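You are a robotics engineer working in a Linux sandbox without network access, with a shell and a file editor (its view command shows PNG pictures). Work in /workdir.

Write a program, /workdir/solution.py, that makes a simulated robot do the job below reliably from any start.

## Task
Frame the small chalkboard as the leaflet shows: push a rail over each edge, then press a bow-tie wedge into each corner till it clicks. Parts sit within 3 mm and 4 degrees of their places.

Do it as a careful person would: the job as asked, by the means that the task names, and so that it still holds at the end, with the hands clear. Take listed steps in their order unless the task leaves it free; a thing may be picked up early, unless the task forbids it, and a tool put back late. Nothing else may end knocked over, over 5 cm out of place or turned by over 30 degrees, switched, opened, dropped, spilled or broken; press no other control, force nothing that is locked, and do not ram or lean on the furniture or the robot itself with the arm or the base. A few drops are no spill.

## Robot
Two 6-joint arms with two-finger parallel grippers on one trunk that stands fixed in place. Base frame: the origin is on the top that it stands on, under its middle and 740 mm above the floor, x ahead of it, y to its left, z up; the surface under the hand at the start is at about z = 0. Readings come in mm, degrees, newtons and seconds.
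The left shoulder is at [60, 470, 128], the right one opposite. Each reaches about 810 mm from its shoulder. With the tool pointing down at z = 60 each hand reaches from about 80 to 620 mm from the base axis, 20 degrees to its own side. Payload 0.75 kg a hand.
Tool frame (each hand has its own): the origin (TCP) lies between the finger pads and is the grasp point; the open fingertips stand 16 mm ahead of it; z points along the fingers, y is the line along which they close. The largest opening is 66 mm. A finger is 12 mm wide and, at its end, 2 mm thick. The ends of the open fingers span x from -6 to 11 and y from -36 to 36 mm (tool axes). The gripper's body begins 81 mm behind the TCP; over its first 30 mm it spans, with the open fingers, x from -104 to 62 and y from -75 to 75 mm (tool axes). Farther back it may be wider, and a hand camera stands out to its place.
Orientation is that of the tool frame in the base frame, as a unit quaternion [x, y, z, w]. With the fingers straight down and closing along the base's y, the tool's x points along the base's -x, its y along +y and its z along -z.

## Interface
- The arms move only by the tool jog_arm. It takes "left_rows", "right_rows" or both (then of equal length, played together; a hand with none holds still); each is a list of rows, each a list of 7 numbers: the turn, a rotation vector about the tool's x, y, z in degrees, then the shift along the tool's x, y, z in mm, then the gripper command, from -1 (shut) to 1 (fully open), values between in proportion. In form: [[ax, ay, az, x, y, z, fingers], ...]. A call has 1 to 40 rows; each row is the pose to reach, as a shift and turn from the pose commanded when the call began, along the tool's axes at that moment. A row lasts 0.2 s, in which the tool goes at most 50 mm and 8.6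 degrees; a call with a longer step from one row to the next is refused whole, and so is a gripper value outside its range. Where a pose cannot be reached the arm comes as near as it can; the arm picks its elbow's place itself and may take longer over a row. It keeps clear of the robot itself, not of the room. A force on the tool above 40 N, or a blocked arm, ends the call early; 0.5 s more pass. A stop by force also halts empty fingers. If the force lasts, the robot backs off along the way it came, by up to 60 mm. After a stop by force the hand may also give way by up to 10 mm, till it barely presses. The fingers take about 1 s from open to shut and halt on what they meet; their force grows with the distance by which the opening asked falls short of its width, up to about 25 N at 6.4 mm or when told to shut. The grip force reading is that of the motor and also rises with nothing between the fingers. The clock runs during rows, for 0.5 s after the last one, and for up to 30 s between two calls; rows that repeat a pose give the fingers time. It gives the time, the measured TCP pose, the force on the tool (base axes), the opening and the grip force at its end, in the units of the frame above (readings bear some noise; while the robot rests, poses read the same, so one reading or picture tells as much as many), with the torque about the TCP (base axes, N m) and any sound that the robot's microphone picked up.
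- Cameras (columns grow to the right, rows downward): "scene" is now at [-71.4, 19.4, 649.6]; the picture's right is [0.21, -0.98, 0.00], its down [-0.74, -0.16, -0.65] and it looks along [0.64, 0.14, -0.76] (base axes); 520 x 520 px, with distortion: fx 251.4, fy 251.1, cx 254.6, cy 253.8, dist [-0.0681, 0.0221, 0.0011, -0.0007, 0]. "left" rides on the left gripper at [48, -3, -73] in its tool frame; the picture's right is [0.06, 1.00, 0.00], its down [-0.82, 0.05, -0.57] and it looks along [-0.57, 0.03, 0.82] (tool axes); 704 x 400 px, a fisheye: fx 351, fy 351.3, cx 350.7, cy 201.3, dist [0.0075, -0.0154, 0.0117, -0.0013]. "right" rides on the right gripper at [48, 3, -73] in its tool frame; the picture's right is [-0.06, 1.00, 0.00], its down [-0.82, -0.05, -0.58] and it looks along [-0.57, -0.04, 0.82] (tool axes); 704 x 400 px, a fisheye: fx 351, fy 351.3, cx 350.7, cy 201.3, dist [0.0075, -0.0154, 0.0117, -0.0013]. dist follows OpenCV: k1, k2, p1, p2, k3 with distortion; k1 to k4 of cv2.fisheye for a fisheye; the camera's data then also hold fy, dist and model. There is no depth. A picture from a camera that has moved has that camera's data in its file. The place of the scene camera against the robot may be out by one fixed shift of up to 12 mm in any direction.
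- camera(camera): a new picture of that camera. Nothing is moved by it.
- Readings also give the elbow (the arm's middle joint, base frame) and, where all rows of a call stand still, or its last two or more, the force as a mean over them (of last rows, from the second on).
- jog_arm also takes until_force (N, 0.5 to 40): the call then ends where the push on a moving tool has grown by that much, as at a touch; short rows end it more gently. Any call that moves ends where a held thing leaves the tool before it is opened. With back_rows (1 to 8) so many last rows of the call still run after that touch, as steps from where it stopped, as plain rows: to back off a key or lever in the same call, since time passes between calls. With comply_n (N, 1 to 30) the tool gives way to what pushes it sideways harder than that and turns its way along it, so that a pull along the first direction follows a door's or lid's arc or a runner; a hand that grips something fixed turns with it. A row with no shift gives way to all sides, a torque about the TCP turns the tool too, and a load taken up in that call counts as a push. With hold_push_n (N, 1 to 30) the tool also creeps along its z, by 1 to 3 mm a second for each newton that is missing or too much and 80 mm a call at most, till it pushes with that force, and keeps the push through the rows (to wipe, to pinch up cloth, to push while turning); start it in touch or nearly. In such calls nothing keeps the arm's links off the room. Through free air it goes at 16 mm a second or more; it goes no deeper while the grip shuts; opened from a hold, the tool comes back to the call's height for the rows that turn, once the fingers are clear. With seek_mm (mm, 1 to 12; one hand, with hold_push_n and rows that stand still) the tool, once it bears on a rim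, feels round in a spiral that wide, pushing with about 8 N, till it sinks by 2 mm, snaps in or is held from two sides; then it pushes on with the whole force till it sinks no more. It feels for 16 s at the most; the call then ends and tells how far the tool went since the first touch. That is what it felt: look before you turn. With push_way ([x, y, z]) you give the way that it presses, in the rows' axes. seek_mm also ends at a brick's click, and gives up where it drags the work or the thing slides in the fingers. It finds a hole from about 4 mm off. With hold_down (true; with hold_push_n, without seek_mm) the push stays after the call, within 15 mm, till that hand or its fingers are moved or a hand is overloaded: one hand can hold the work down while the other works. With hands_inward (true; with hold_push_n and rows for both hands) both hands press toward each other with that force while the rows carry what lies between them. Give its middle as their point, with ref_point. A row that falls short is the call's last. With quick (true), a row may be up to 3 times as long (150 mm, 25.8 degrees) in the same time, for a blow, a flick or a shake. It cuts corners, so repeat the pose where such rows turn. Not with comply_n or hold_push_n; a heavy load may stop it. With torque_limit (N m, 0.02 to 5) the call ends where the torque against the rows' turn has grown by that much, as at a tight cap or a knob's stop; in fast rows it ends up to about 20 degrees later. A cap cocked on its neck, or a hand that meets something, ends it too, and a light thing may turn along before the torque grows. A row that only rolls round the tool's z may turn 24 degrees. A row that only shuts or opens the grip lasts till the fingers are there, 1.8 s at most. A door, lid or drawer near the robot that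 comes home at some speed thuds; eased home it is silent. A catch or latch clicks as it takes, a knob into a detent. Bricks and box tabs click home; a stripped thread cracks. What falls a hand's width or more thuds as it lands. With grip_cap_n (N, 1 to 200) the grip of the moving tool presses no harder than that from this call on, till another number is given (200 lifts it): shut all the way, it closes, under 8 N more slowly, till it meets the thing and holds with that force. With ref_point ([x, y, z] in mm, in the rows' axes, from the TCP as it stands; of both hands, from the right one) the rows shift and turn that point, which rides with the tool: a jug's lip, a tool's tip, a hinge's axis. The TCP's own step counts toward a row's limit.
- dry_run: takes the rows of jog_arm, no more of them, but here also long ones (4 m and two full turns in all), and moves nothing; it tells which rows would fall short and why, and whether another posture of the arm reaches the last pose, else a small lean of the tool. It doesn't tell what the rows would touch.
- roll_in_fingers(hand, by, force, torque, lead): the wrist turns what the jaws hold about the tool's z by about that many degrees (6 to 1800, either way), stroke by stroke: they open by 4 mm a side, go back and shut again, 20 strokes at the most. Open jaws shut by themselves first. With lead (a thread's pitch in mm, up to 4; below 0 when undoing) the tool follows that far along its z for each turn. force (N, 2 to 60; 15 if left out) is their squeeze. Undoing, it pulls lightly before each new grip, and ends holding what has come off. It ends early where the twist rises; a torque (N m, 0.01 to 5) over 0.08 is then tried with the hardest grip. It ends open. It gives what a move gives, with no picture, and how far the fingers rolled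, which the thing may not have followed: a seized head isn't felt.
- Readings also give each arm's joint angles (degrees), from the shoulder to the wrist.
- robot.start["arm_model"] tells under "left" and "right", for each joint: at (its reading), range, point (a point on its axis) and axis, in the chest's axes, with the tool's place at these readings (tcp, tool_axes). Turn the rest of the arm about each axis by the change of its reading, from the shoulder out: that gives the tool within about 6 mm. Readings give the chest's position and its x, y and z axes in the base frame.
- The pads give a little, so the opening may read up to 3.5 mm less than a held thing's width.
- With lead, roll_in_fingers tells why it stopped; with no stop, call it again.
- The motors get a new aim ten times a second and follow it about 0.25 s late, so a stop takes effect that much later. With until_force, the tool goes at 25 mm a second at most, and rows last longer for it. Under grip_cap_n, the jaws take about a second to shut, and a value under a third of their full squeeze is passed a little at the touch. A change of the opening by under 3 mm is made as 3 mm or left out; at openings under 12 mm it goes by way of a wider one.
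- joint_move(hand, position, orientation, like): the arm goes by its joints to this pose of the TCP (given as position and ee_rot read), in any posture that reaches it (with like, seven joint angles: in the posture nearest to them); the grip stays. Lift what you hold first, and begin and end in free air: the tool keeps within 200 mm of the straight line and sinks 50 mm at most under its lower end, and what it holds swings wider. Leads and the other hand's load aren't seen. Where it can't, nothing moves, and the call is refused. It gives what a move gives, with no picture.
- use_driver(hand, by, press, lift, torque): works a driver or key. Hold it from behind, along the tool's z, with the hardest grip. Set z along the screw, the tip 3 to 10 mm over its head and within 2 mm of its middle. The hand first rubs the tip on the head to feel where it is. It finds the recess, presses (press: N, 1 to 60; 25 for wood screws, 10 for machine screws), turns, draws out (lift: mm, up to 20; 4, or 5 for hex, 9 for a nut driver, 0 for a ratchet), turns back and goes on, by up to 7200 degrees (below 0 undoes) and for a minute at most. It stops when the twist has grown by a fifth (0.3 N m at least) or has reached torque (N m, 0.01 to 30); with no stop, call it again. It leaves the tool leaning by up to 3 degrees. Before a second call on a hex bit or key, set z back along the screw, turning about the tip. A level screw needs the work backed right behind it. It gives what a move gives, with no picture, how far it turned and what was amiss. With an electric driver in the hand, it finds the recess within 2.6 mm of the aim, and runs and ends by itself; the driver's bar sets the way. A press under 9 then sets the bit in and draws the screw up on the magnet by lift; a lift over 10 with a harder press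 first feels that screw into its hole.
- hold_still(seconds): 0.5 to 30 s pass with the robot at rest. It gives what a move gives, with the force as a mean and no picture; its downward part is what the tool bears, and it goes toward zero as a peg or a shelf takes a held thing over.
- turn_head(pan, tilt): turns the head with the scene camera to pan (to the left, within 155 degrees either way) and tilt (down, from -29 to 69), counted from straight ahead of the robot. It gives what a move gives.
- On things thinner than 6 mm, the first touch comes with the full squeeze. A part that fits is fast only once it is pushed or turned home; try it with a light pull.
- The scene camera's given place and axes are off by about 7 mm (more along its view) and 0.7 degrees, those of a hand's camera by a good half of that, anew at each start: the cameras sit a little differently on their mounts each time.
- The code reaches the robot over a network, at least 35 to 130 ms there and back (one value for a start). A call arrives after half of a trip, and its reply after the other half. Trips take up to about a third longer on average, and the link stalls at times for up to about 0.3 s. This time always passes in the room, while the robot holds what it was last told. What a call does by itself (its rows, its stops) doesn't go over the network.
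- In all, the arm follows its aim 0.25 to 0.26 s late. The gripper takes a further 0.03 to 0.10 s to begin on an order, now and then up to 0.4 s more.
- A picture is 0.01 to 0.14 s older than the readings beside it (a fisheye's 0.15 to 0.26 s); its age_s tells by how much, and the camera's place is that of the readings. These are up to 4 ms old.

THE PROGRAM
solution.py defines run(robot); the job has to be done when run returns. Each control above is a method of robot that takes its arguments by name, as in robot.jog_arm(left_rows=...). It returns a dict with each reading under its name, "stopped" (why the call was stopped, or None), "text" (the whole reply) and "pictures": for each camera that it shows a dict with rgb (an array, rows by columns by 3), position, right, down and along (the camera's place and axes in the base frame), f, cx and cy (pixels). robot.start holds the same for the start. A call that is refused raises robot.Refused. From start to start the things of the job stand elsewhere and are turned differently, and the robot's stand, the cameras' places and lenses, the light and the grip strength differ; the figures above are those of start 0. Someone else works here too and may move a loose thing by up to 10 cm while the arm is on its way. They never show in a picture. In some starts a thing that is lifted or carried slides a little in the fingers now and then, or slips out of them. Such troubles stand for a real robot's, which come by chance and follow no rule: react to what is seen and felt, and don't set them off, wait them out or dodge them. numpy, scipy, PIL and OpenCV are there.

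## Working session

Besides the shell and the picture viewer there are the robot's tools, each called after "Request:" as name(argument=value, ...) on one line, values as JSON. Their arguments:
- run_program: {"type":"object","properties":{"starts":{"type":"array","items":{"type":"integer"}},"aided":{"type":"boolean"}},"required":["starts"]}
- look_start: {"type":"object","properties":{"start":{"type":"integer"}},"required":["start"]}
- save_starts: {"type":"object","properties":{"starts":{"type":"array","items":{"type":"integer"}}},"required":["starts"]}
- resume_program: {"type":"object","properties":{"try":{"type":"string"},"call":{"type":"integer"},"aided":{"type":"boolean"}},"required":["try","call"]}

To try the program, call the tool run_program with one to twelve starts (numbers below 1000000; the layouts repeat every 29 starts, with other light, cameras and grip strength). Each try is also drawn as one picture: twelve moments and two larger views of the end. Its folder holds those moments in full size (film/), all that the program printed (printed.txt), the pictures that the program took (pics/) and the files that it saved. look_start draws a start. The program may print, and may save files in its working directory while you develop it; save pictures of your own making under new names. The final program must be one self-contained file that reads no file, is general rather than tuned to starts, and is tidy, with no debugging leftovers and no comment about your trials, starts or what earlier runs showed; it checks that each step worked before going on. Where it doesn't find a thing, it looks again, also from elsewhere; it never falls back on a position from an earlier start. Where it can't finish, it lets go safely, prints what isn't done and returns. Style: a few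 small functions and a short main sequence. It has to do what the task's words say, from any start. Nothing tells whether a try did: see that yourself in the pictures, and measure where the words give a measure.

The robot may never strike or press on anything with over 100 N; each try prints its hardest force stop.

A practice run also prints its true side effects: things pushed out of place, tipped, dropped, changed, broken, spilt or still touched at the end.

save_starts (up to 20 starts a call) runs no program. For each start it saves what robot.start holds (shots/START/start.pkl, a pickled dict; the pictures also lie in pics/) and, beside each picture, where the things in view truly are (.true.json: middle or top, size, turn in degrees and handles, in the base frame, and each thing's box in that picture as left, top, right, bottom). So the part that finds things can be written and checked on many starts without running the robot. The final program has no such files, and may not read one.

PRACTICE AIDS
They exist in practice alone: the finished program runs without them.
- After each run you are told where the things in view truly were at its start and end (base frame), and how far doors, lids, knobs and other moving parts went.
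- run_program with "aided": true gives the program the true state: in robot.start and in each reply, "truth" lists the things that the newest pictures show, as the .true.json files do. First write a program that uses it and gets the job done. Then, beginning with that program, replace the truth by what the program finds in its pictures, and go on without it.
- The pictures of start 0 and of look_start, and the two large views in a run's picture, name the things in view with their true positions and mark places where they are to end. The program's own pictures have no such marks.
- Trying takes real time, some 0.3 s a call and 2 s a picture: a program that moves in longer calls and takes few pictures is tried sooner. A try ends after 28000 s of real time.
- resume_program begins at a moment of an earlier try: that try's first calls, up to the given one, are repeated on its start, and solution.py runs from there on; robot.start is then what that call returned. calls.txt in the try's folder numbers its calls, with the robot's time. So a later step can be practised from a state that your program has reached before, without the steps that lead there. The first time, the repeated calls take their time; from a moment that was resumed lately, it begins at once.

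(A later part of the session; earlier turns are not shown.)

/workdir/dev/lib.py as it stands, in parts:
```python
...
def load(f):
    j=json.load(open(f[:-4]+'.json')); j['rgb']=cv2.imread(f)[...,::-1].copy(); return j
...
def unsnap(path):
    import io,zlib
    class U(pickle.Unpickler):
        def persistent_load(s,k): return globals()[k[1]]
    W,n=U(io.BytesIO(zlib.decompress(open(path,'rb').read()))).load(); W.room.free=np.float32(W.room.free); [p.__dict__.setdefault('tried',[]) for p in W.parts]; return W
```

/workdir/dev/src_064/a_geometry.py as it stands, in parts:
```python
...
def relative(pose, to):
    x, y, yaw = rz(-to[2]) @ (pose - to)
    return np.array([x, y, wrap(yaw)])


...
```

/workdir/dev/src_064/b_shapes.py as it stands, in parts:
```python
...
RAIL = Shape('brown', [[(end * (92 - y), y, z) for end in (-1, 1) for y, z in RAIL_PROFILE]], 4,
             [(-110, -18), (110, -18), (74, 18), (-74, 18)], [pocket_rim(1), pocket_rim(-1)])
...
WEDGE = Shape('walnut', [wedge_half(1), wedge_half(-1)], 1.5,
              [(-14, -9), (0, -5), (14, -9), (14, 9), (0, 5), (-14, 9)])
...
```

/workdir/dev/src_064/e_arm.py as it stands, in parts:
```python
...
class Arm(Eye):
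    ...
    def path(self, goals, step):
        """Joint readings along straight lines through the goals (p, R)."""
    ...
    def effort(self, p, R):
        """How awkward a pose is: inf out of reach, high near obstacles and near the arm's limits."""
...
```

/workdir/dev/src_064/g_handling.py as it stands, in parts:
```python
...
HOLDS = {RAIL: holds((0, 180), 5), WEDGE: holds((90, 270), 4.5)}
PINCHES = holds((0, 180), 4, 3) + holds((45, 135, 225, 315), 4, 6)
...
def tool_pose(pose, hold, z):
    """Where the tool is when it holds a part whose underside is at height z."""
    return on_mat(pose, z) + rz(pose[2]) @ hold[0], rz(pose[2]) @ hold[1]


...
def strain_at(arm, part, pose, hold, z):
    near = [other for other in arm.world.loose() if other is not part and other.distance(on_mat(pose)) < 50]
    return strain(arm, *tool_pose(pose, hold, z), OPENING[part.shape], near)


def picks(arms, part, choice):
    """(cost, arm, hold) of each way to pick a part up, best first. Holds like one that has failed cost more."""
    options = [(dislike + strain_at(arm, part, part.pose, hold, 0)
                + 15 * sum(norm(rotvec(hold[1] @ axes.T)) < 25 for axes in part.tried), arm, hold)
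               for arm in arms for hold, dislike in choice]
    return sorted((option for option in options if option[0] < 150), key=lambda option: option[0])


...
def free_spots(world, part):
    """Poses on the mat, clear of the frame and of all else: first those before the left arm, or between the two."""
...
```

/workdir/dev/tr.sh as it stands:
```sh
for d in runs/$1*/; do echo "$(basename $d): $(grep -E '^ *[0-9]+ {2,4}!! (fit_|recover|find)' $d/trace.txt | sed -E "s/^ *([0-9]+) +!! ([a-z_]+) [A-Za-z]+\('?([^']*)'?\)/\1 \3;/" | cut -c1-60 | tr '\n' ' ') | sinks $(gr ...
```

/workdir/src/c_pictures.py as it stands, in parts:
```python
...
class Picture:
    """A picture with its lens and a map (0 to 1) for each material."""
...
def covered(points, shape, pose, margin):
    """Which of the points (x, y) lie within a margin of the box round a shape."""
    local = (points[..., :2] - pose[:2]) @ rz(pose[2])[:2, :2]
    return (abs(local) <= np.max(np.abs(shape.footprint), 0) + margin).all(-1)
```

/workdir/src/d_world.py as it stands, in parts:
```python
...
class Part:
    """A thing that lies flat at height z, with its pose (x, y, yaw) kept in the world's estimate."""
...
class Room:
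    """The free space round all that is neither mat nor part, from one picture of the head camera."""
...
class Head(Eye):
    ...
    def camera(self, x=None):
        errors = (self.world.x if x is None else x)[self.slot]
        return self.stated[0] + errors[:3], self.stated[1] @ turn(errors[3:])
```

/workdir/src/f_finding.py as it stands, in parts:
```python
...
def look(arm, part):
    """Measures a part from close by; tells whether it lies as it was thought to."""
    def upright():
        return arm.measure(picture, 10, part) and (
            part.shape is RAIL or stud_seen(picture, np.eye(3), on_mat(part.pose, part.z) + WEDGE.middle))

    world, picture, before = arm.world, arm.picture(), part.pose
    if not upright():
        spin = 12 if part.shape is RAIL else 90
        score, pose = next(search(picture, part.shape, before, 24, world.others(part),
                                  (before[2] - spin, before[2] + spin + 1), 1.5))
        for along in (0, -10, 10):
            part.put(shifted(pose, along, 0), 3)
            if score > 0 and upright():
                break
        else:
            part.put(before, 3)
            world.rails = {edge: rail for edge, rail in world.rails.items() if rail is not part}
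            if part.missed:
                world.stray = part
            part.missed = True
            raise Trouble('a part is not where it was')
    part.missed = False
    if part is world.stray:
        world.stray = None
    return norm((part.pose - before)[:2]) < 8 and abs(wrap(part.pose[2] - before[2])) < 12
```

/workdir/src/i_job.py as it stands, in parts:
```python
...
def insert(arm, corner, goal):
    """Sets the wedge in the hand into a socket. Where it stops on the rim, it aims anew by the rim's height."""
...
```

View /workdir/dev/m1.png

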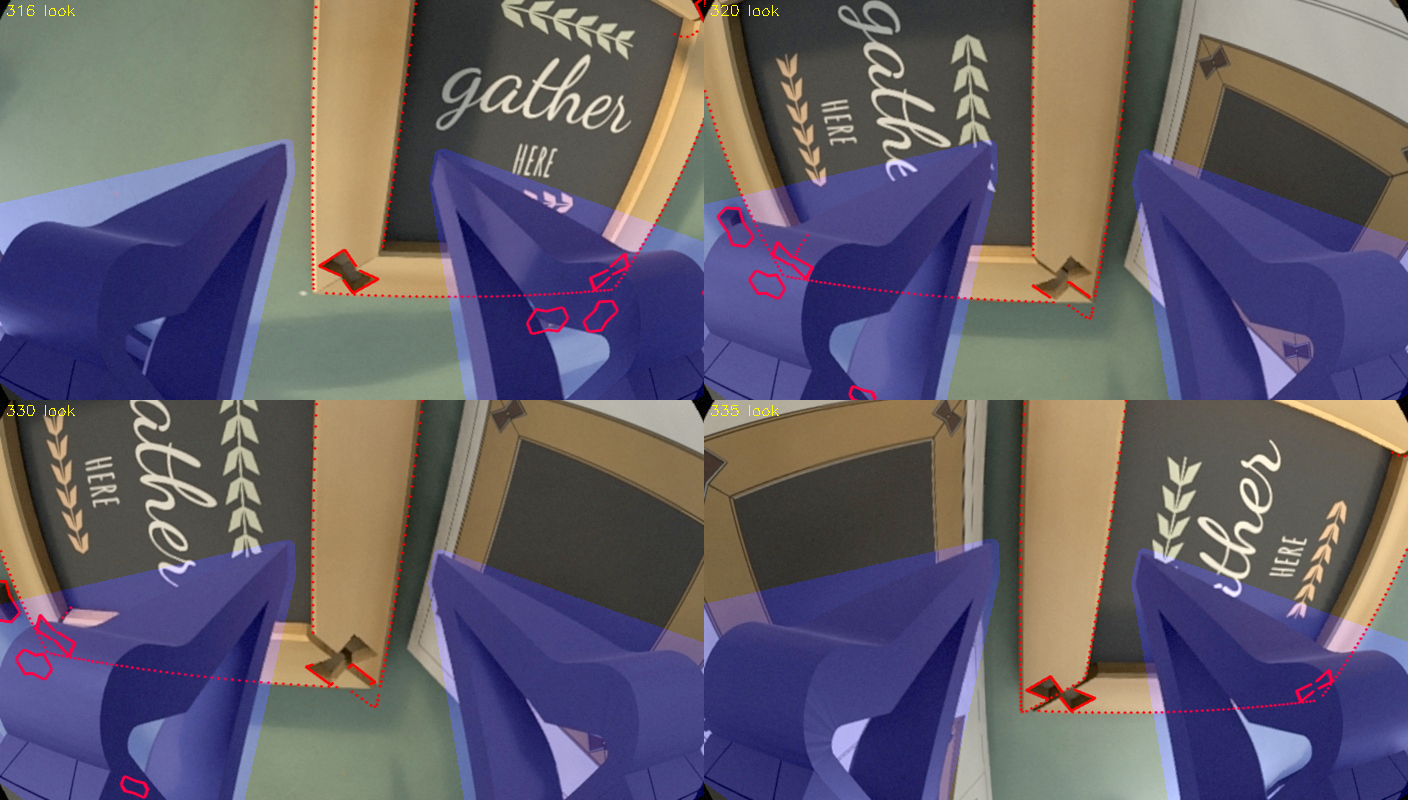

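```bash
cd /workdir && python - <<'E'
import sys; sys.path.insert(0,'dev'); from sub import *
sub('src/f_finding.py',"for along in (0, -10, 10):","for along in relative(before, pose)[0], 0, -10, 10:")
E
./build.sh dev/hooks.py | head -1
```

```text
1776 solution.py
Exception ignored on flushing sys.stdout:
BrokenPipeError: [Errno 32] Broken pipe
```

Request:
run_program(starts=[58,59,60,61,62,63,64,65,66,67,68,69])

```text
start 58: the program ran to its end; ended at 1650 s after 897 calls; force stops 0; side effects: none; picture: runs/066_start58/film.png
truly, at the start (base frame, mm): grooved frame rail middle [298.0, 423.0, 11.0], turned 96.0 degrees; grooved frame rail middle [296.0, -28.0, 11.0], turned 172.0 degrees; grooved frame rail middle [292.0, -134.0, 11.0], turned 3.0 degrees; grooved frame rail middle [245.0, 272.0, 11.0], turned -3.0 degrees; bow-tie wedge middle [491.0, 461.0, 7.0], turned 8.0 degrees; bow-tie wedge middle [444.0, 324.0, 7.0], turned 124.0 degrees; bow-tie wedge middle [229.0, -227.0, 7.0], turned -60.0 degrees; bow-tie wedge middle [399.0, -242.0, 7.0], turned -50.0 degrees; small lettered chalkboard middle [360.0, 125.0, 8.0], turned -90.0 degrees; pumpkin rib middle [365.0, -349.0, 67.0], turned 90.0 degrees; frame leaflet middle [605.0, 202.0, 133.0], turned -93.0 degrees; pumpkin rib middle [300.0, -349.0, 67.0], turned 90.0 degrees; pumpkin rib middle [430.0, -349.0, 67.0], turned 90.0 degrees
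truly, at the end (base frame, mm): grooved frame rail middle [363.0, 217.0, 11.0], turned 179.0 degrees; grooved frame rail middle [270.0, 126.0, 11.0], turned -91.0 degrees; grooved frame rail middle [360.0, 32.0, 11.0], turned -1.0 degrees; grooved frame rail middle [454.0, 123.0, 11.0], turned 89.0 degrees; bow-tie wedge middle [450.0, 33.0, 20.0], turned -1.0 degrees; bow-tie wedge middle [270.0, 36.0, 20.0], turned -91.0 degrees; bow-tie wedge middle [454.0, 213.0, 20.0], turned 89.0 degrees; bow-tie wedge middle [273.0, 216.0, 20.0], turned 179.0 degrees; pumpkin rib middle [300.0, -349.0, 67.0], turned 90.0 degrees; pumpkin rib middle [365.0, -349.0, 67.0], turned 90.0 degrees; pumpkin rib middle [430.0, -349.0, 67.0], turned 90.0 degrees; slotted oak stand middle [365.0, -535.0, 64.0], turned -90.0 degrees; lantern roof middle [285.0, 672.0, 34.0], turned -88.0 degrees; carrying ring middle [150.0, 730.0, 24.0], turned -60.0 degrees; grooved corner post middle [310.0, 800.0, 70.0], turned 0.0 degrees; grooved corner post middle [380.0, 800.0, 70.0], turned 90.0 degrees
The chalkboard is framed.
cpu 41.244494841 calls 897 pics 109

start 59: the program ran to its end; ended at 1407 s after 743 calls; force stops 0; side effects: none; picture: runs/066_start59/film.png
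truly, at the start (base frame, mm): grooved frame rail middle [368.0, 389.0, 11.0], turned 2.0 degrees; grooved frame rail middle [349.0, -31.0, 11.0], turned 23.0 degrees; grooved frame rail middle [522.0, -236.0, 11.0], turned -177.0 degrees; grooved frame rail middle [314.0, 313.0, 11.0], turned -170.0 degrees; bow-tie wedge middle [388.0, 475.0, 7.0], turned 108.0 degrees; bow-tie wedge middle [588.0, 485.0, 7.0], turned 20.0 degrees; bow-tie wedge middle [183.0, -221.0, 7.0], turned 93.0 degrees; bow-tie wedge middle [370.0, -202.0, 7.0], turned -111.0 degrees; small lettered chalkboard middle [360.0, 125.0, 8.0], turned -90.0 degrees; pumpkin rib middle [300.0, -349.0, 67.0], turned 90.0 degrees; pumpkin rib middle [365.0, -349.0, 67.0], turned 90.0 degrees; pumpkin rib middle [430.0, -349.0, 67.0], turned 90.0 degrees; frame leaflet middle [609.0, 155.0, 133.0], turned -91.0 degrees
truly, at the end (base frame, mm): grooved frame rail middle [360.0, 219.0, 11.0], turned 180.0 degrees; grooved frame rail middle [362.0, 35.0, 11.0], turned 0.0 degrees; grooved frame rail middle [268.0, 127.0, 11.0], turned -89.0 degrees; grooved frame rail middle [453.0, 127.0, 11.0], turned 91.0 degrees; bow-tie wedge middle [271.0, 37.0, 20.0], turned -90.0 degrees; bow-tie wedge middle [452.0, 37.0, 20.0], turned -180.0 degrees; bow-tie wedge middle [270.0, 217.0, 20.0], turned -180.0 degrees; bow-tie wedge middle [450.0, 217.0, 20.0], turned -90.0 degrees; pumpkin rib middle [300.0, -349.0, 67.0], turned 90.0 degrees; pumpkin rib middle [365.0, -349.0, 67.0], turned 90.0 degrees; pumpkin rib middle [430.0, -349.0, 67.0], turned 90.0 degrees; slotted oak stand middle [365.0, -535.0, 64.0], turned -90.0 degrees; lantern roof middle [285.0, 672.0, 34.0], turned -88.0 degrees; carrying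 ring middle [150.0, 730.0, 24.0], turned -60.0 degrees; grooved corner post middle [310.0, 800.0, 70.0], turned 0.0 degrees; grooved corner post middle [380.0, 800.0, 70.0], turned 90.0 degrees
The chalkboard is framed.
cpu 40.481843734 calls 743 pics 106

start 60: the program ran to its end; ended at 1124 s after 640 calls; force stops 0; side effects: none; picture: runs/066_start60/film.png
truly, at the start (base frame, mm): grooved frame rail middle [286.0, 368.0, 11.0], turned 180.0 degrees; grooved frame rail middle [194.0, -61.0, 11.0], turned -3.0 degrees; grooved frame rail middle [208.0, -151.0, 11.0], turned 1.0 degrees; grooved frame rail middle [260.0, 310.0, 11.0], turned 180.0 degrees; bow-tie wedge middle [358.0, 429.0, 7.0], turned -5.0 degrees; bow-tie wedge middle [222.0, 251.0, 7.0], turned -136.0 degrees; bow-tie wedge middle [270.0, -272.0, 7.0], turned -18.0 degrees; bow-tie wedge middle [381.0, -248.0, 7.0], turned 147.0 degrees; pumpkin leaflet middle [519.0, -535.0, 133.0], turned -90.0 degrees; pumpkin rib middle [330.0, -349.0, 67.0], turned 90.0 degrees; pumpkin rib middle [265.0, -349.0, 67.0], turned 90.0 degrees; slotted oak stand middle [265.0, -535.0, 64.0], turned -90.0 degrees; small lettered chalkboard middle [260.0, 125.0, 8.0], turned -90.0 degrees; pumpkin rib middle [200.0, -349.0, 67.0], turned 90.0 degrees; frame leaflet middle [498.0, 75.0, 133.0], turned -95.0 degrees
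truly, at the end (base frame, mm): grooved frame rail middle [261.0, 218.0, 11.0], turned 179.0 degrees; grooved frame rail middle [258.0, 34.0, 11.0], turned -1.0 degrees; grooved frame rail middle [167.0, 128.0, 11.0], turned -91.0 degrees; grooved frame rail middle [352.0, 125.0, 11.0], turned 89.0 degrees; bow-tie wedge middle [168.0, 38.0, 20.0], turned -91.0 degrees; bow-tie wedge middle [348.0, 35.0, 20.0], turned -1.0 degrees; bow-tie wedge middle [171.0, 218.0, 20.0], turned 179.0 degrees; bow-tie wedge middle [351.0, 215.0, 20.0], turned -91.0 degrees; pumpkin rib middle [265.0, -349.0, 67.0], turned 90.0 degrees; pumpkin rib middle [200.0, -349.0, 67.0], turned 90.0 degrees; pumpkin rib middle [330.0, -349.0, 67.0], turned 90.0 degrees; slotted oak stand middle [265.0, -535.0, 64.0], turned -90.0 degrees; lantern roof middle [185.0, 672.0, 34.0], turned -88.0 degrees; pumpkin leaflet middle [519.0, -535.0, 133.0], turned -90.0 degrees; grooved corner post middle [280.0, 800.0, 70.0], turned 90.0 degrees; grooved corner post middle [210.0, 800.0, 70.0], turned 0.0 degrees
The chalkboard is framed.
cpu 35.468771989 calls 640 pics 101

start 61: the program ran to its end; ended at 983 s after 565 calls; force stops 0; side effects: none; picture: runs/066_start61/film.png
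truly, at the start (base frame, mm): grooved frame rail middle [323.0, 427.0, 11.0], turned 176.0 degrees; grooved frame rail middle [277.0, -23.0, 11.0], turned -13.0 degrees; grooved frame rail middle [409.0, -160.0, 11.0], turned 161.0 degrees; grooved frame rail middle [210.0, 320.0, 11.0], turned -175.0 degrees; bow-tie wedge middle [202.0, 545.0, 7.0], turned -5.0 degrees; bow-tie wedge middle [325.0, 490.0, 7.0], turned 12.0 degrees; bow-tie wedge middle [190.0, 126.0, 7.0], turned 161.0 degrees; bow-tie wedge middle [415.0, 60.0, 7.0], turned 48.0 degrees; slotted oak stand middle [315.0, -485.0, 64.0], turned -90.0 degrees; pumpkin leaflet middle [569.0, -485.0, 133.0], turned -90.0 degrees; pumpkin rib middle [380.0, -299.0, 67.0], turned 90.0 degrees; pumpkin rib middle [315.0, -299.0, 67.0], turned 90.0 degrees; pumpkin rib middle [250.0, -299.0, 67.0], turned 90.0 degrees; small lettered chalkboard middle [310.0, 175.0, 8.0], turned -90.0 degrees; lantern roof middle [235.0, 722.0, 34.0], turned -88.0 degrees; frame leaflet middle [559.0, 192.0, 133.0], turned -89.0 degrees
truly, at the end (base frame, mm): grooved frame rail middle [305.0, 270.0, 11.0], turned -180.0 degrees; grooved frame rail middle [399.0, 178.0, 11.0], turned 91.0 degrees; grooved frame rail middle [307.0, 86.0, 11.0], turned 0.0 degrees; grooved frame rail middle [214.0, 177.0, 11.0], turned -89.0 degrees; bow-tie wedge middle [397.0, 88.0, 20.0], turned 180.0 degrees; bow-tie wedge middle [217.0, 87.0, 20.0], turned -89.0 degrees; bow-tie wedge middle [396.0, 268.0, 20.0], turned 90.0 degrees; bow-tie wedge middle [215.0, 268.0, 20.0], turned -180.0 degrees; pumpkin rib middle [250.0, -299.0, 67.0], turned 90.0 degrees; pumpkin rib middle [315.0, -299.0, 67.0], turned 90.0 degrees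; pumpkin rib middle [380.0, -299.0, 67.0], turned 90.0 degrees; slotted oak stand middle [315.0, -485.0, 64.0], turned -90.0 degrees; lantern roof middle [235.0, 722.0, 34.0], turned -88.0 degrees; pumpkin leaflet middle [569.0, -485.0, 133.0], turned -90.0 degrees; small lettered chalkboard middle [307.0, 178.0, 8.0], turned -90.0 degrees; grooved corner post middle [260.0, 850.0, 70.0], turned 0.0 degrees
The chalkboard is framed.
cpu 33.839928879 calls 565 pics 87

start 62: the program ran to its end; ended at 1143 s after 635 calls; force stops 0; side effects: none; picture: runs/066_start62/film.png
truly, at the start (base frame, mm): grooved frame rail middle [431.0, 413.0, 11.0], turned 163.0 degrees; grooved frame rail middle [362.0, -35.0, 11.0], turned -9.0 degrees; grooved frame rail middle [372.0, -114.0, 11.0], turned -5.0 degrees; grooved frame rail middle [346.0, 277.0, 11.0], turned -164.0 degrees; bow-tie wedge middle [278.0, 420.0, 7.0], turned 173.0 degrees; bow-tie wedge middle [336.0, 510.0, 7.0], turned 1.0 degrees; bow-tie wedge middle [399.0, -222.0, 7.0], turned 59.0 degrees; bow-tie wedge middle [174.0, -145.0, 7.0], turned 5.0 degrees; small lettered chalkboard middle [360.0, 125.0, 8.0], turned -90.0 degrees; frame leaflet middle [600.0, 26.0, 133.0], turned -89.0 degrees; pumpkin rib middle [300.0, -349.0, 67.0], turned 90.0 degrees; pumpkin rib middle [365.0, -349.0, 67.0], turned 90.0 degrees; pumpkin rib middle [430.0, -349.0, 67.0], turned 90.0 degrees; lantern roof middle [285.0, 672.0, 34.0], turned -88.0 degrees
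truly, at the end (base frame, mm): grooved frame rail middle [358.0, 218.0, 11.0], turned -179.0 degrees; grooved frame rail middle [359.0, 34.0, 11.0], turned 1.0 degrees; grooved frame rail middle [266.0, 125.0, 11.0], turned -90.0 degrees; grooved frame rail middle [451.0, 127.0, 11.0], turned 90.0 degrees; bow-tie wedge middle [269.0, 35.0, 20.0], turned 90.0 degrees; bow-tie wedge middle [449.0, 37.0, 20.0], turned 180.0 degrees; bow-tie wedge middle [268.0, 215.0, 20.0], turned -180.0 degrees; bow-tie wedge middle [448.0, 217.0, 20.0], turned 90.0 degrees; pumpkin rib middle [300.0, -349.0, 67.0], turned 90.0 degrees; pumpkin rib middle [365.0, -349.0, 67.0], turned 90.0 degrees; pumpkin rib middle [430.0, -349.0, 67.0], turned 90.0 degrees; slotted oak stand middle [365.0, -535.0, 64.0], turned -90.0 degrees; lantern roof middle [285.0, 672.0, 34.0], turned -88.0 degrees; carrying ring middle [150.0, 730.0, 24.0], turned -60.0 degrees; grooved corner post middle [310.0, 800.0, 70.0], turned 0.0 degrees; grooved corner post middle [380.0, 800.0, 70.0], turned 90.0 degrees
The chalkboard is framed.
cpu 38.758349809 calls 635 pics 96

start 63: the program ran to its end; ended at 1210 s after 669 calls; force stops 0; side effects: none; picture: runs/066_start63/film.png
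truly, at the start (base frame, mm): grooved frame rail middle [284.0, 459.0, 11.0], turned -162.0 degrees; grooved frame rail middle [221.0, 10.0, 11.0], turned 160.0 degrees; grooved frame rail middle [325.0, -97.0, 11.0], turned -1.0 degrees; grooved frame rail middle [341.0, 347.0, 11.0], turned -9.0 degrees; bow-tie wedge middle [368.0, 586.0, 7.0], turned -20.0 degrees; bow-tie wedge middle [511.0, 538.0, 7.0], turned 156.0 degrees; bow-tie wedge middle [256.0, -181.0, 7.0], turned 47.0 degrees; bow-tie wedge middle [532.0, -133.0, 7.0], turned -122.0 degrees; slotted oak stand middle [365.0, -485.0, 64.0], turned -90.0 degrees; pumpkin rib middle [365.0, -299.0, 67.0], turned 90.0 degrees; pumpkin rib middle [430.0, -299.0, 67.0], turned 90.0 degrees; pumpkin rib middle [300.0, -299.0, 67.0], turned 90.0 degrees; pumpkin leaflet middle [619.0, -485.0, 133.0], turned -90.0 degrees; frame leaflet middle [599.0, 245.0, 133.0], turned -94.0 degrees; small lettered chalkboard middle [360.0, 175.0, 8.0], turned -90.0 degrees; lantern roof middle [285.0, 722.0, 34.0], turned -88.0 degrees
truly, at the end (base frame, mm): grooved frame rail middle [360.0, 269.0, 11.0], turned 180.0 degrees; grooved frame rail middle [361.0, 85.0, 11.0], turned 0.0 degrees; grooved frame rail middle [268.0, 177.0, 11.0], turned -90.0 degrees; grooved frame rail middle [452.0, 176.0, 11.0], turned 90.0 degrees; bow-tie wedge middle [270.0, 87.0, 20.0], turned -90.0 degrees; bow-tie wedge middle [451.0, 87.0, 20.0], turned 0.0 degrees; bow-tie wedge middle [270.0, 267.0, 20.0], turned -180.0 degrees; bow-tie wedge middle [450.0, 266.0, 20.0], turned -90.0 degrees; pumpkin rib middle [300.0, -299.0, 67.0], turned 90.0 degrees; pumpkin rib middle [365.0, -299.0, 67.0], turned 90.0 degrees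; pumpkin rib middle [430.0, -299.0, 67.0], turned 90.0 degrees; slotted oak stand middle [365.0, -485.0, 64.0], turned -90.0 degrees; lantern roof middle [285.0, 722.0, 34.0], turned -88.0 degrees; carrying ring middle [150.0, 780.0, 24.0], turned -60.0 degrees; small lettered chalkboard middle [361.0, 176.0, 8.0], turned -90.0 degrees; pumpkin leaflet middle [619.0, -485.0, 133.0], turned -90.0 degrees
The chalkboard is framed.
cpu 40.425270313 calls 669 pics 104

start 64: the program ran to its end; ended at 1326 s after 716 calls; force stops 0; side effects: none; picture: runs/066_start64/film.png
truly, at the start (base frame, mm): grooved frame rail middle [363.0, 394.0, 11.0], turned -15.0 degrees; grooved frame rail middle [259.0, -80.0, 11.0], turned 168.0 degrees; grooved frame rail middle [207.0, -194.0, 11.0], turned 14.0 degrees; grooved frame rail middle [206.0, 300.0, 11.0], turned 0.0 degrees; bow-tie wedge middle [405.0, 510.0, 7.0], turned 38.0 degrees; bow-tie wedge middle [349.0, 265.0, 7.0], turned 173.0 degrees; bow-tie wedge middle [486.0, -160.0, 7.0], turned 76.0 degrees; bow-tie wedge middle [352.0, -3.0, 7.0], turned 0.0 degrees; pumpkin leaflet middle [519.0, -535.0, 133.0], turned -90.0 degrees; pumpkin rib middle [330.0, -349.0, 67.0], turned 90.0 degrees; pumpkin rib middle [265.0, -349.0, 67.0], turned 90.0 degrees; slotted oak stand middle [265.0, -535.0, 64.0], turned -90.0 degrees; pumpkin rib middle [200.0, -349.0, 67.0], turned 90.0 degrees; frame leaflet middle [504.0, 115.0, 133.0], turned -89.0 degrees; small lettered chalkboard middle [260.0, 125.0, 8.0], turned -90.0 degrees
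truly, at the end (base frame, mm): grooved frame rail middle [262.0, 218.0, 11.0], turned -180.0 degrees; grooved frame rail middle [170.0, 126.0, 11.0], turned -90.0 degrees; grooved frame rail middle [263.0, 34.0, 11.0], turned 0.0 degrees; grooved frame rail middle [354.0, 126.0, 11.0], turned 90.0 degrees; bow-tie wedge middle [172.0, 36.0, 20.0], turned -90.0 degrees; bow-tie wedge middle [353.0, 36.0, 20.0], turned -180.0 degrees; bow-tie wedge middle [172.0, 216.0, 20.0], turned -180.0 degrees; bow-tie wedge middle [352.0, 216.0, 20.0], turned 90.0 degrees; pumpkin rib middle [265.0, -349.0, 67.0], turned 90.0 degrees; pumpkin rib middle [200.0, -349.0, 67.0], turned 90.0 degrees; pumpkin rib middle [330.0, -349.0, 67.0], turned 90.0 degrees; slotted oak stand middle [265.0, -535.0, 64.0], turned -90.0 degrees; lantern roof middle [185.0, 672.0, 34.0], turned -88.0 degrees; pumpkin leaflet middle [519.0, -535.0, 133.0], turned -90.0 degrees; grooved corner post middle [210.0, 800.0, 70.0], turned 0.0 degrees; grooved corner post middle [280.0, 800.0, 70.0], turned 90.0 degrees
The chalkboard is framed.
cpu 43.592675797 calls 716 pics 108

start 65: the program ran to its end; ended at 1547 s after 846 calls; force stops 0; side effects: none; picture: runs/066_start65/film.png
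truly, at the start (base frame, mm): grooved frame rail middle [370.0, 390.0, 11.0], turned -172.0 degrees; grooved frame rail middle [488.0, 62.0, 11.0], turned -89.0 degrees; grooved frame rail middle [388.0, -133.0, 11.0], turned 5.0 degrees; grooved frame rail middle [150.0, 181.0, 11.0], turned 163.0 degrees; bow-tie wedge middle [250.0, 501.0, 7.0], turned 103.0 degrees; bow-tie wedge middle [528.0, 386.0, 7.0], turned -70.0 degrees; bow-tie wedge middle [256.0, -196.0, 7.0], turned 103.0 degrees; bow-tie wedge middle [300.0, -38.0, 7.0], turned -145.0 degrees; pumpkin rib middle [365.0, -349.0, 67.0], turned 90.0 degrees; pumpkin rib middle [430.0, -349.0, 67.0], turned 90.0 degrees; slotted oak stand middle [365.0, -535.0, 64.0], turned -90.0 degrees; pumpkin rib middle [300.0, -349.0, 67.0], turned 90.0 degrees; pumpkin leaflet middle [619.0, -535.0, 133.0], turned -90.0 degrees; small lettered chalkboard middle [360.0, 125.0, 8.0], turned -90.0 degrees; frame leaflet middle [619.0, 125.0, 133.0], turned -90.0 degrees; lantern roof middle [285.0, 672.0, 34.0], turned -88.0 degrees
truly, at the end (base frame, mm): grooved frame rail middle [361.0, 219.0, 11.0], turned 180.0 degrees; grooved frame rail middle [359.0, 34.0, 11.0], turned 0.0 degrees; grooved frame rail middle [452.0, 126.0, 11.0], turned 89.0 degrees; grooved frame rail middle [268.0, 127.0, 11.0], turned -91.0 degrees; bow-tie wedge middle [268.0, 37.0, 20.0], turned -91.0 degrees; bow-tie wedge middle [449.0, 35.0, 20.0], turned 0.0 degrees; bow-tie wedge middle [271.0, 217.0, 20.0], turned -1.0 degrees; bow-tie wedge middle [452.0, 216.0, 20.0], turned -91.0 degrees; pumpkin rib middle [300.0, -349.0, 67.0], turned 90.0 degrees; pumpkin rib middle [365.0, -349.0, 67.0], turned 90.0 degrees;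 pumpkin rib middle [430.0, -349.0, 67.0], turned 90.0 degrees; slotted oak stand middle [365.0, -535.0, 64.0], turned -90.0 degrees; lantern roof middle [285.0, 672.0, 34.0], turned -88.0 degrees; carrying ring middle [150.0, 730.0, 24.0], turned -60.0 degrees; grooved corner post middle [310.0, 800.0, 70.0], turned 0.0 degrees; grooved corner post middle [380.0, 800.0, 70.0], turned 90.0 degrees
The chalkboard is framed.
cpu 44.999846462 calls 846 pics 123

start 66: the program ran to its end; ended at 1780 s after 949 calls; force stops 0; side effects: none; picture: runs/066_start66/film.png
truly, at the start (base frame, mm): grooved frame rail middle [437.0, 385.0, 11.0], turned -180.0 degrees; grooved frame rail middle [343.0, -78.0, 11.0], turned 2.0 degrees; grooved frame rail middle [296.0, -190.0, 11.0], turned 29.0 degrees; grooved frame rail middle [367.0, 329.0, 11.0], turned -179.0 degrees; bow-tie wedge middle [222.0, 124.0, 7.0], turned 5.0 degrees; bow-tie wedge middle [458.0, 264.0, 7.0], turned 75.0 degrees; bow-tie wedge middle [486.0, -216.0, 7.0], turned -161.0 degrees; bow-tie wedge middle [163.0, 49.0, 7.0], turned 40.0 degrees; pumpkin rib middle [300.0, -349.0, 67.0], turned 90.0 degrees; pumpkin rib middle [365.0, -349.0, 67.0], turned 90.0 degrees; pumpkin rib middle [430.0, -349.0, 67.0], turned 90.0 degrees; small lettered chalkboard middle [360.0, 125.0, 8.0], turned -90.0 degrees; frame leaflet middle [611.0, 131.0, 133.0], turned -91.0 degrees
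truly, at the end (base frame, mm): grooved frame rail middle [362.0, 216.0, 11.0], turned 179.0 degrees; grooved frame rail middle [360.0, 32.0, 11.0], turned -1.0 degrees; grooved frame rail middle [269.0, 125.0, 11.0], turned -91.0 degrees; grooved frame rail middle [453.0, 122.0, 11.0], turned 89.0 degrees; bow-tie wedge middle [453.0, 212.0, 20.0], turned 89.0 degrees; bow-tie wedge middle [450.0, 32.0, 20.0], turned -1.0 degrees; bow-tie wedge middle [272.0, 215.0, 20.0], turned -1.0 degrees; bow-tie wedge middle [270.0, 35.0, 20.0], turned -91.0 degrees; pumpkin rib middle [300.0, -349.0, 67.0], turned 90.0 degrees; pumpkin rib middle [365.0, -349.0, 67.0], turned 90.0 degrees; pumpkin rib middle [430.0, -349.0, 67.0], turned 90.0 degrees; slotted oak stand middle [365.0, -535.0, 64.0], turned -90.0 degrees; lantern roof middle [285.0, 672.0, 34.0], turned -88.0 degrees; carrying ring middle [150.0, 730.0, 24.0], turned -60.0 degrees; grooved corner post middle [310.0, 800.0, 70.0], turned 0.0 degrees; grooved corner post middle [380.0, 800.0, 70.0], turned 90.0 degrees
The chalkboard is framed.
cpu 47.533890075 calls 949 pics 135

start 67: the program ran to its end; ended at 155 s after 71 calls; force stops 0; side effects: none; picture: runs/066_start67/film.png
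truly, at the start (base frame, mm): grooved frame rail middle [303.0, 445.0, 11.0], turned -52.0 degrees; grooved frame rail middle [256.0, -61.0, 11.0], turned -3.0 degrees; grooved frame rail middle [205.0, -130.0, 11.0], turned 1.0 degrees; grooved frame rail middle [260.0, 310.0, 11.0], turned 180.0 degrees; bow-tie wedge middle [317.0, 242.0, 7.0], turned -80.0 degrees; bow-tie wedge middle [111.0, 162.0, 7.0], turned -146.0 degrees; bow-tie wedge middle [145.0, 78.0, 7.0], turned -76.0 degrees; bow-tie wedge middle [319.0, -231.0, 7.0], turned 175.0 degrees; pumpkin leaflet middle [519.0, -535.0, 133.0], turned -90.0 degrees; pumpkin rib middle [330.0, -349.0, 67.0], turned 90.0 degrees; pumpkin rib middle [265.0, -349.0, 67.0], turned 90.0 degrees; slotted oak stand middle [265.0, -535.0, 64.0], turned -90.0 degrees; pumpkin rib middle [200.0, -349.0, 67.0], turned 90.0 degrees; small lettered chalkboard middle [260.0, 125.0, 8.0], turned -90.0 degrees; frame leaflet middle [490.0, 81.0, 133.0], turned -89.0 degrees; lantern roof middle [185.0, 672.0, 34.0], turned -88.0 degrees
truly, at the end (base frame, mm): grooved frame rail middle [303.0, 445.0, 11.0], turned -52.0 degrees; grooved frame rail middle [256.0, -61.0, 11.0], turned -3.0 degrees; grooved frame rail middle [205.0, -130.0, 11.0], turned 1.0 degrees; grooved frame rail middle [260.0, 310.0, 11.0], turned 180.0 degrees; bow-tie wedge middle [317.0, 242.0, 7.0], turned -80.0 degrees; bow-tie wedge middle [111.0, 162.0, 7.0], turned -146.0 degrees; bow-tie wedge middle [116.0, -46.0, 7.0], turned 166.0 degrees; bow-tie wedge middle [319.0, -231.0, 7.0], turned 175.0 degrees; pumpkin rib middle [265.0, -349.0, 67.0], turned 90.0 degrees; pumpkin rib middle [200.0, -349.0, 67.0], turned 90.0 degrees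; pumpkin rib middle [330.0, -349.0, 67.0], turned 90.0 degrees; slotted oak stand middle [265.0, -535.0, 64.0], turned -90.0 degrees; lantern roof middle [185.0, 672.0, 34.0], turned -88.0 degrees; pumpkin leaflet middle [519.0, -535.0, 133.0], turned -90.0 degrees; grooved corner post middle [280.0, 800.0, 70.0], turned 90.0 degrees; grooved corner post middle [210.0, 800.0, 70.0], turned 0.0 degrees
Gave up: a part is out of reach. Not done: push on rail 1, push on rail 2, push on rail 3, push on rail 4, press in wedge 1, press in wedge 2, press in wedge 3, press in wedge 4
cpu 48.68254609 calls 71 pics 11

start 68: the program ran to its end; ended at 1122 s after 628 calls; force stops 0; side effects: none; picture: runs/066_start68/film.png
truly, at the start (base frame, mm): grooved frame rail middle [349.0, 372.0, 11.0], turned 179.0 degrees; grooved frame rail middle [318.0, -7.0, 11.0], turned 8.0 degrees; grooved frame rail middle [267.0, -128.0, 11.0], turned 21.0 degrees; grooved frame rail middle [291.0, 273.0, 11.0], turned 176.0 degrees; bow-tie wedge middle [310.0, 448.0, 7.0], turned 104.0 degrees; bow-tie wedge middle [549.0, 482.0, 7.0], turned 7.0 degrees; bow-tie wedge middle [468.0, -190.0, 7.0], turned 50.0 degrees; bow-tie wedge middle [277.0, -222.0, 7.0], turned 29.0 degrees; small lettered chalkboard middle [360.0, 125.0, 8.0], turned -90.0 degrees; lantern roof middle [285.0, 672.0, 34.0], turned -88.0 degrees; frame leaflet middle [619.0, 125.0, 133.0], turned -90.0 degrees; pumpkin rib middle [300.0, -349.0, 67.0], turned 90.0 degrees; pumpkin rib middle [365.0, -349.0, 67.0], turned 90.0 degrees; mug middle [635.0, 685.0, 48.0], turned 60.0 degrees; grooved corner post middle [380.0, 800.0, 70.0], turned 90.0 degrees; pumpkin rib middle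 [430.0, -349.0, 67.0], turned 90.0 degrees
truly, at the end (base frame, mm): grooved frame rail middle [360.0, 221.0, 11.0], turned 179.0 degrees; grooved frame rail middle [268.0, 130.0, 11.0], turned -90.0 degrees; grooved frame rail middle [360.0, 37.0, 11.0], turned 0.0 degrees; grooved frame rail middle [452.0, 128.0, 11.0], turned 90.0 degrees; bow-tie wedge middle [270.0, 40.0, 20.0], turned -90.0 degrees; bow-tie wedge middle [450.0, 38.0, 20.0], turned 180.0 degrees; bow-tie wedge middle [450.0, 218.0, 20.0], turned 90.0 degrees; bow-tie wedge middle [270.0, 220.0, 20.0], turned -180.0 degrees; pumpkin rib middle [300.0, -349.0, 67.0], turned 90.0 degrees; pumpkin rib middle [365.0, -349.0, 67.0], turned 90.0 degrees; pumpkin rib middle [430.0, -349.0, 67.0], turned 90.0 degrees; slotted oak stand middle [365.0, -535.0, 64.0], turned -90.0 degrees; lantern roof middle [285.0, 672.0, 34.0], turned -88.0 degrees; carrying ring middle [150.0, 730.0, 24.0], turned -60.0 degrees; grooved corner post middle [310.0, 800.0, 70.0], turned 0.0 degrees; grooved corner post middle [380.0, 800.0, 70.0], turned 90.0 degrees
The chalkboard is framed.
cpu 37.395853796 calls 628 pics 90

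start 69: the program ran to its end; ended at 1266 s after 702 calls; force stops 0; side effects: none; picture: runs/066_start69/film.png
truly, at the start (base frame, mm): grooved frame rail middle [280.0, 339.0, 11.0], turned -173.0 degrees; grooved frame rail middle [303.0, -33.0, 11.0], turned 163.0 degrees; grooved frame rail middle [359.0, -126.0, 11.0], turned -1.0 degrees; grooved frame rail middle [267.0, 268.0, 11.0], turned 1.0 degrees; bow-tie wedge middle [293.0, 425.0, 7.0], turned -18.0 degrees; bow-tie wedge middle [222.0, 422.0, 7.0], turned -142.0 degrees; bow-tie wedge middle [134.0, -201.0, 7.0], turned 55.0 degrees; bow-tie wedge middle [420.0, -200.0, 7.0], turned -12.0 degrees; small lettered chalkboard middle [360.0, 125.0, 8.0], turned -90.0 degrees; pumpkin rib middle [300.0, -349.0, 67.0], turned 90.0 degrees; frame leaflet middle [594.0, 114.0, 133.0], turned -87.0 degrees; pumpkin rib middle [365.0, -349.0, 67.0], turned 90.0 degrees; pumpkin rib middle [430.0, -349.0, 67.0], turned 90.0 degrees; lantern roof middle [285.0, 672.0, 34.0], turned -88.0 degrees
truly, at the end (base frame, mm): grooved frame rail middle [359.0, 217.0, 11.0], turned 180.0 degrees; grooved frame rail middle [266.0, 125.0, 11.0], turned -90.0 degrees; grooved frame rail middle [359.0, 32.0, 11.0], turned 0.0 degrees; grooved frame rail middle [451.0, 125.0, 11.0], turned 90.0 degrees; bow-tie wedge middle [268.0, 35.0, 20.0], turned -90.0 degrees; bow-tie wedge middle [449.0, 34.0, 20.0], turned 0.0 degrees; bow-tie wedge middle [269.0, 215.0, 20.0], turned 180.0 degrees; bow-tie wedge middle [449.0, 215.0, 20.0], turned -90.0 degrees; pumpkin rib middle [300.0, -349.0, 67.0], turned 90.0 degrees; pumpkin rib middle [365.0, -349.0, 67.0], turned 90.0 degrees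; pumpkin rib middle [430.0, -349.0, 67.0], turned 90.0 degrees; slotted oak stand middle [365.0, -535.0, 64.0], turned -90.0 degrees; lantern roof middle [285.0, 672.0, 34.0], turned -88.0 degrees; carrying ring middle [150.0, 730.0, 24.0], turned -60.0 degrees; grooved corner post middle [310.0, 800.0, 70.0], turned 0.0 degrees; grooved corner post middle [380.0, 800.0, 70.0], turned 90.0 degrees
The chalkboard is framed.
cpu 43.165172831 calls 702 pics 110
```

```bash
cd /workdir && bash dev/tr.sh 066 | cut -c1-330; echo; awk '($1>=22 && $1<=52)' runs/066_start67/trace.txt | grep -vE "let_go|\. move|measure" | cut -c1-260 | head -48
```

```text
066_start58: 648 a wedge did not click;  | sinks 4.4 6.1 0.3 0.4 1.5 0.1 1.4 3.9 3.2 
066_start59: 376 a part slipped out of the fingers; 404 something is in the way of a part;  | sinks 4.5 2.5 -0.2 4.9 4.0 
066_start60:  | sinks 4.5 3.2 4.3 4.5 
066_start61:  | sinks 4.9 4.4 3.7 3.4 
066_start62: 32 a part is not where it was;  | sinks 4.2 3.8 -2.0 3.7 3.1 
066_start63: 140 a part is not where it was;  | sinks 4.1 4.2 3.8 4.1 
066_start64: 70 a part is not where it was; 82 the left hand does not get where it is to go;  | sinks 5.3 2.7 4.9 -1.2 4.7 
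066_start65: 164 a part is not where it was; 740 a wedge does not go into its socket;  | sinks 3.4 4.0 2.5 -0.6 -0.2 -0.9 -0.2 0.0 3.2 
066_start66: 36 the left hand does not get where it is to go; 581 a wedge does not go into its socket;  | sinks 5.2 1.8 1.7 -1.8 -1.6 -1.6 4.1 -1.8 2.1 3.6 
066_start67: 46 a part is out of reach; 50 a part is out of reach; 53 a part is out of reach; 55 a part is out of reach; 57 a part is out of reach; 59 a part is out of reach; 61 a part is out of reach; 63 a part is out of reach; 65 a part is out of reach; 67 a part is out of reach; 69 a part is out of reach; 71 a part is out of 
066_start68: 157 a part is not where it was;  | sinks 4.3 4.4 0.8 3.9 -1.2 4.0 
066_start69: 32 a part is not where it was; 499 a part slipped out of the fingers;  | sinks 4.3 5.1 6.4 4.4 

 24  SNAP 24
 24  fit_rail  270
 24    lay_rail  270
 24      survey 
 27        board 0.67 [-3.  0.] 1.2
 27       -> B[250.35 123.82  -1.25] R[243. -61. 357.] R[ 192. -127.    0.] R[255. 308. 180.] R[300. 443. 306.] W[135.  80. 144.] W[ 303. -226.   48.] W[105. 164.  84.] W[309. 239. 144.] 3.4s
 27      fetch  W[135.  80. 144.] () 0 ()
 27        easiest () W[135.  80. 144.] 0 14
 27         -> None 0.0s
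 27        detours  W[135.  80. 144.] () 0
 27         -> <48> 0.1s
 27        easiest <48> W[135.  80. 144.] 0 150
 29         -> (left [-0.  -4.  22.4]y-90l0s0 [102 -44  30]) 0.0s
 31        look left W[135.  80. 144.]
 32         -> True 0.1s
 32        grasp left [136.29  82.4   22.4 ] y58l0s0 28 3
 39        load [0.76 0.14] [-0.93 -0.    1.9   0.03 -0.17 -0.07] w 26.7
 39        carry left [102 -44  30] 0
 41          load [1.04 1.03] [-0.02 -0.01  0.09  0.   -0.44 -0.02] w 26.7
 41        set_down left [104.73 -48.7   21.53] y-60l-1s0
 43          release left
 45        look left W[102.65 -44.39  30.03]
 46         -> True 0.1s
 46      fetch  W[105. 164.  84.] () 0 ()
 46        easiest () W[105. 164.  84.] 0 14
 46         -> None 0.0s
 46        detours  W[105. 164.  84.] () 0
 46         -> () 0.5s
 46        easiest () W[105. 164.  84.] 0 150
 46         -> None 0.0s
 46        !! fetch Trouble('a part is out of reach')
 46      !! lay_rail Trouble('a part is out of reach')
 46    !! fit_rail Trouble('a part is out of reach')
 48  fit_rail  270
 48    lay_rail  270
 48      survey 
 50        board 0.67 [-3.  0.] 1.4
 50       -> B[250.92 123.89  -1.45] R[243. -61. 357.] R[ 192. -127.    0.] R[255. 308. 180.] R[300. 443. 306.] W[102.8  -45.07  29.94] W[ 303. -226.   48.] W[105. 164.  84.] W[309. 239. 144.] 3.2s
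 50      fetch  W[105. 164.  84.] () 0 ()
 50        easiest () W[105. 164.  84.] 0 14
 50         -> None 0.0s
 50        detours  W[105. 164.  84.] () 0
 50         -> () 0.5s
 50        easiest () W[105. 164.  84.] 0 150
 50         -> None 0.0s
 50        !! fetch Trouble('a part is out of reach')
 50      !! lay_rail Trouble('a part is out of reach')
 50    !! fit_rail Trouble('a part is out of reach')
```

```bash
cd /workdir/dev && ls ../runs/066_start67/pics | grep png | tr '\n' ' '; cat > t74.py <<'E'
from lib import *
W=unsnap('/workdir/runs/066_start67/24.snap')
f=sorted(glob.glob('/workdir/runs/066_start67/pics/*_scene.png'))[-1]
P=Picture(load(f)); W.head.stated=P.p,P.R; P.p,P.R=W.head.camera()
for sh,pose in [(RAIL,(243,-61,357)),(RAIL,(192,-127,0)),(RAIL,(255,308,180)),(RAIL,(300,443,306)),(WEDGE,(102.8,-45,30)),(WEDGE,(303,-226,48)),(WEDGE,(309,239,144)),(WEDGE,(105,164,84))]: part=Part(W,sh,np.array(pose,float))
W.room=Room(P,W.parts)
pk=picks([W.left,W.right],part,HOLDS[WEDGE]+PINCHES); print(len(pk),[(round(c),a.name) for c,a,h in pk[:10]])
print([round(W.left.effort(*tool_pose(part.pose,h,0)),0) for h,_ in HOLDS[WEDGE]])
sp=list(itertools.islice(free_spots(W,part),150)); print(len(sp),sp[0],sp[-1])
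print([round(min(strain_at(W.left,part,s,h,0) for h,_ in HOLDS[WEDGE])) if np.isfinite(min(strain_at(W.left,part,s,h,0) for h,_ in HOLDS[WEDGE])) else 'inf' for s in sp[::6]])
print(sorted({tuple(s[:2]) for s in sp}))
h=(W.room.free<0).sum(0)*10; im=cv2.applyColorMap(np.uint8(h.clip(0,255)),cv2.COLORMAP_JET); im[h==0]=0
g=W.room.grid
for p in W.parts: im[covered(g,p.shape,p.pose,0)]=255
im=cv2.resize(im.transpose(1,0,2)[::-1,::-1].copy(),(780,780),interpolation=cv2.INTER_NEAREST)
cv2.imwrite('m1.png',np.hstack([cv2.resize(cv2.imread(f),(780,780)),im]))
E
python t74.py
```

```text
000_left.png 000_right.png 000_scene.png 005_scene.png 007_left.png 011_left.png 014_left.png 018_left.png 022_left.png 026_left.png 030_left.png 034_scene.png 040_left.png 049_left.png 052_left.png 058_left.png 063_scene.png 067_scene.png 069_scene.png 071_scene.png 073_scene.png 075_scene.png 077_scene.png 079_scene.png 081_scene.png 083_scene.png 085_scene.png 62 [(0, 'left'), (0, 'left'), (2, 'left'), (2, 'left'), (2, 'left'), (2, 'left'), (3, 'left'), (3, 'left'), (4, 'left'), (4, 'left')]
[np.float64(0.0), np.float64(0.0), np.float64(0.0), np.float64(0.0), np.float64(0.0), np.float64(0.0), np.float64(0.0), np.float64(0.0), np.float64(0.0), np.float64(0.0), np.float64(0.0), np.float64(0.0), np.float64(0.0), np.float64(0.0)]
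150 [ 198 -204    0] [ 230 -268  270]
[4, 4, 'inf', 'inf', 3, 3, 2, 2, 2, 2, 'inf', 'inf', 'inf', 'inf', 'inf', 'inf', 'inf', 'inf', 'inf', 'inf', 'inf', 'inf', 'inf', 'inf', 'inf']
[(np.int64(102), np.int64(-236)), (np.int64(102), np.int64(-204)), (np.int64(134), np.int64(-236)), (np.int64(134), np.int64(-204)), (np.int64(166), np.int64(-236)), (np.int64(166), np.int64(-204)), (np.int64(198), np.int64(-268)), (np.int64(198), np.int64(-236)), (np.int64(198), np.int64(-204)), (np.int64(230), np.int64(-268)), (np.int64(230), np.int64(-236)), (np.int64(230), np.int64(-204)), (np.int64(358), np.int64(-204)), (np.int64(390), np.int64(-172))]
```

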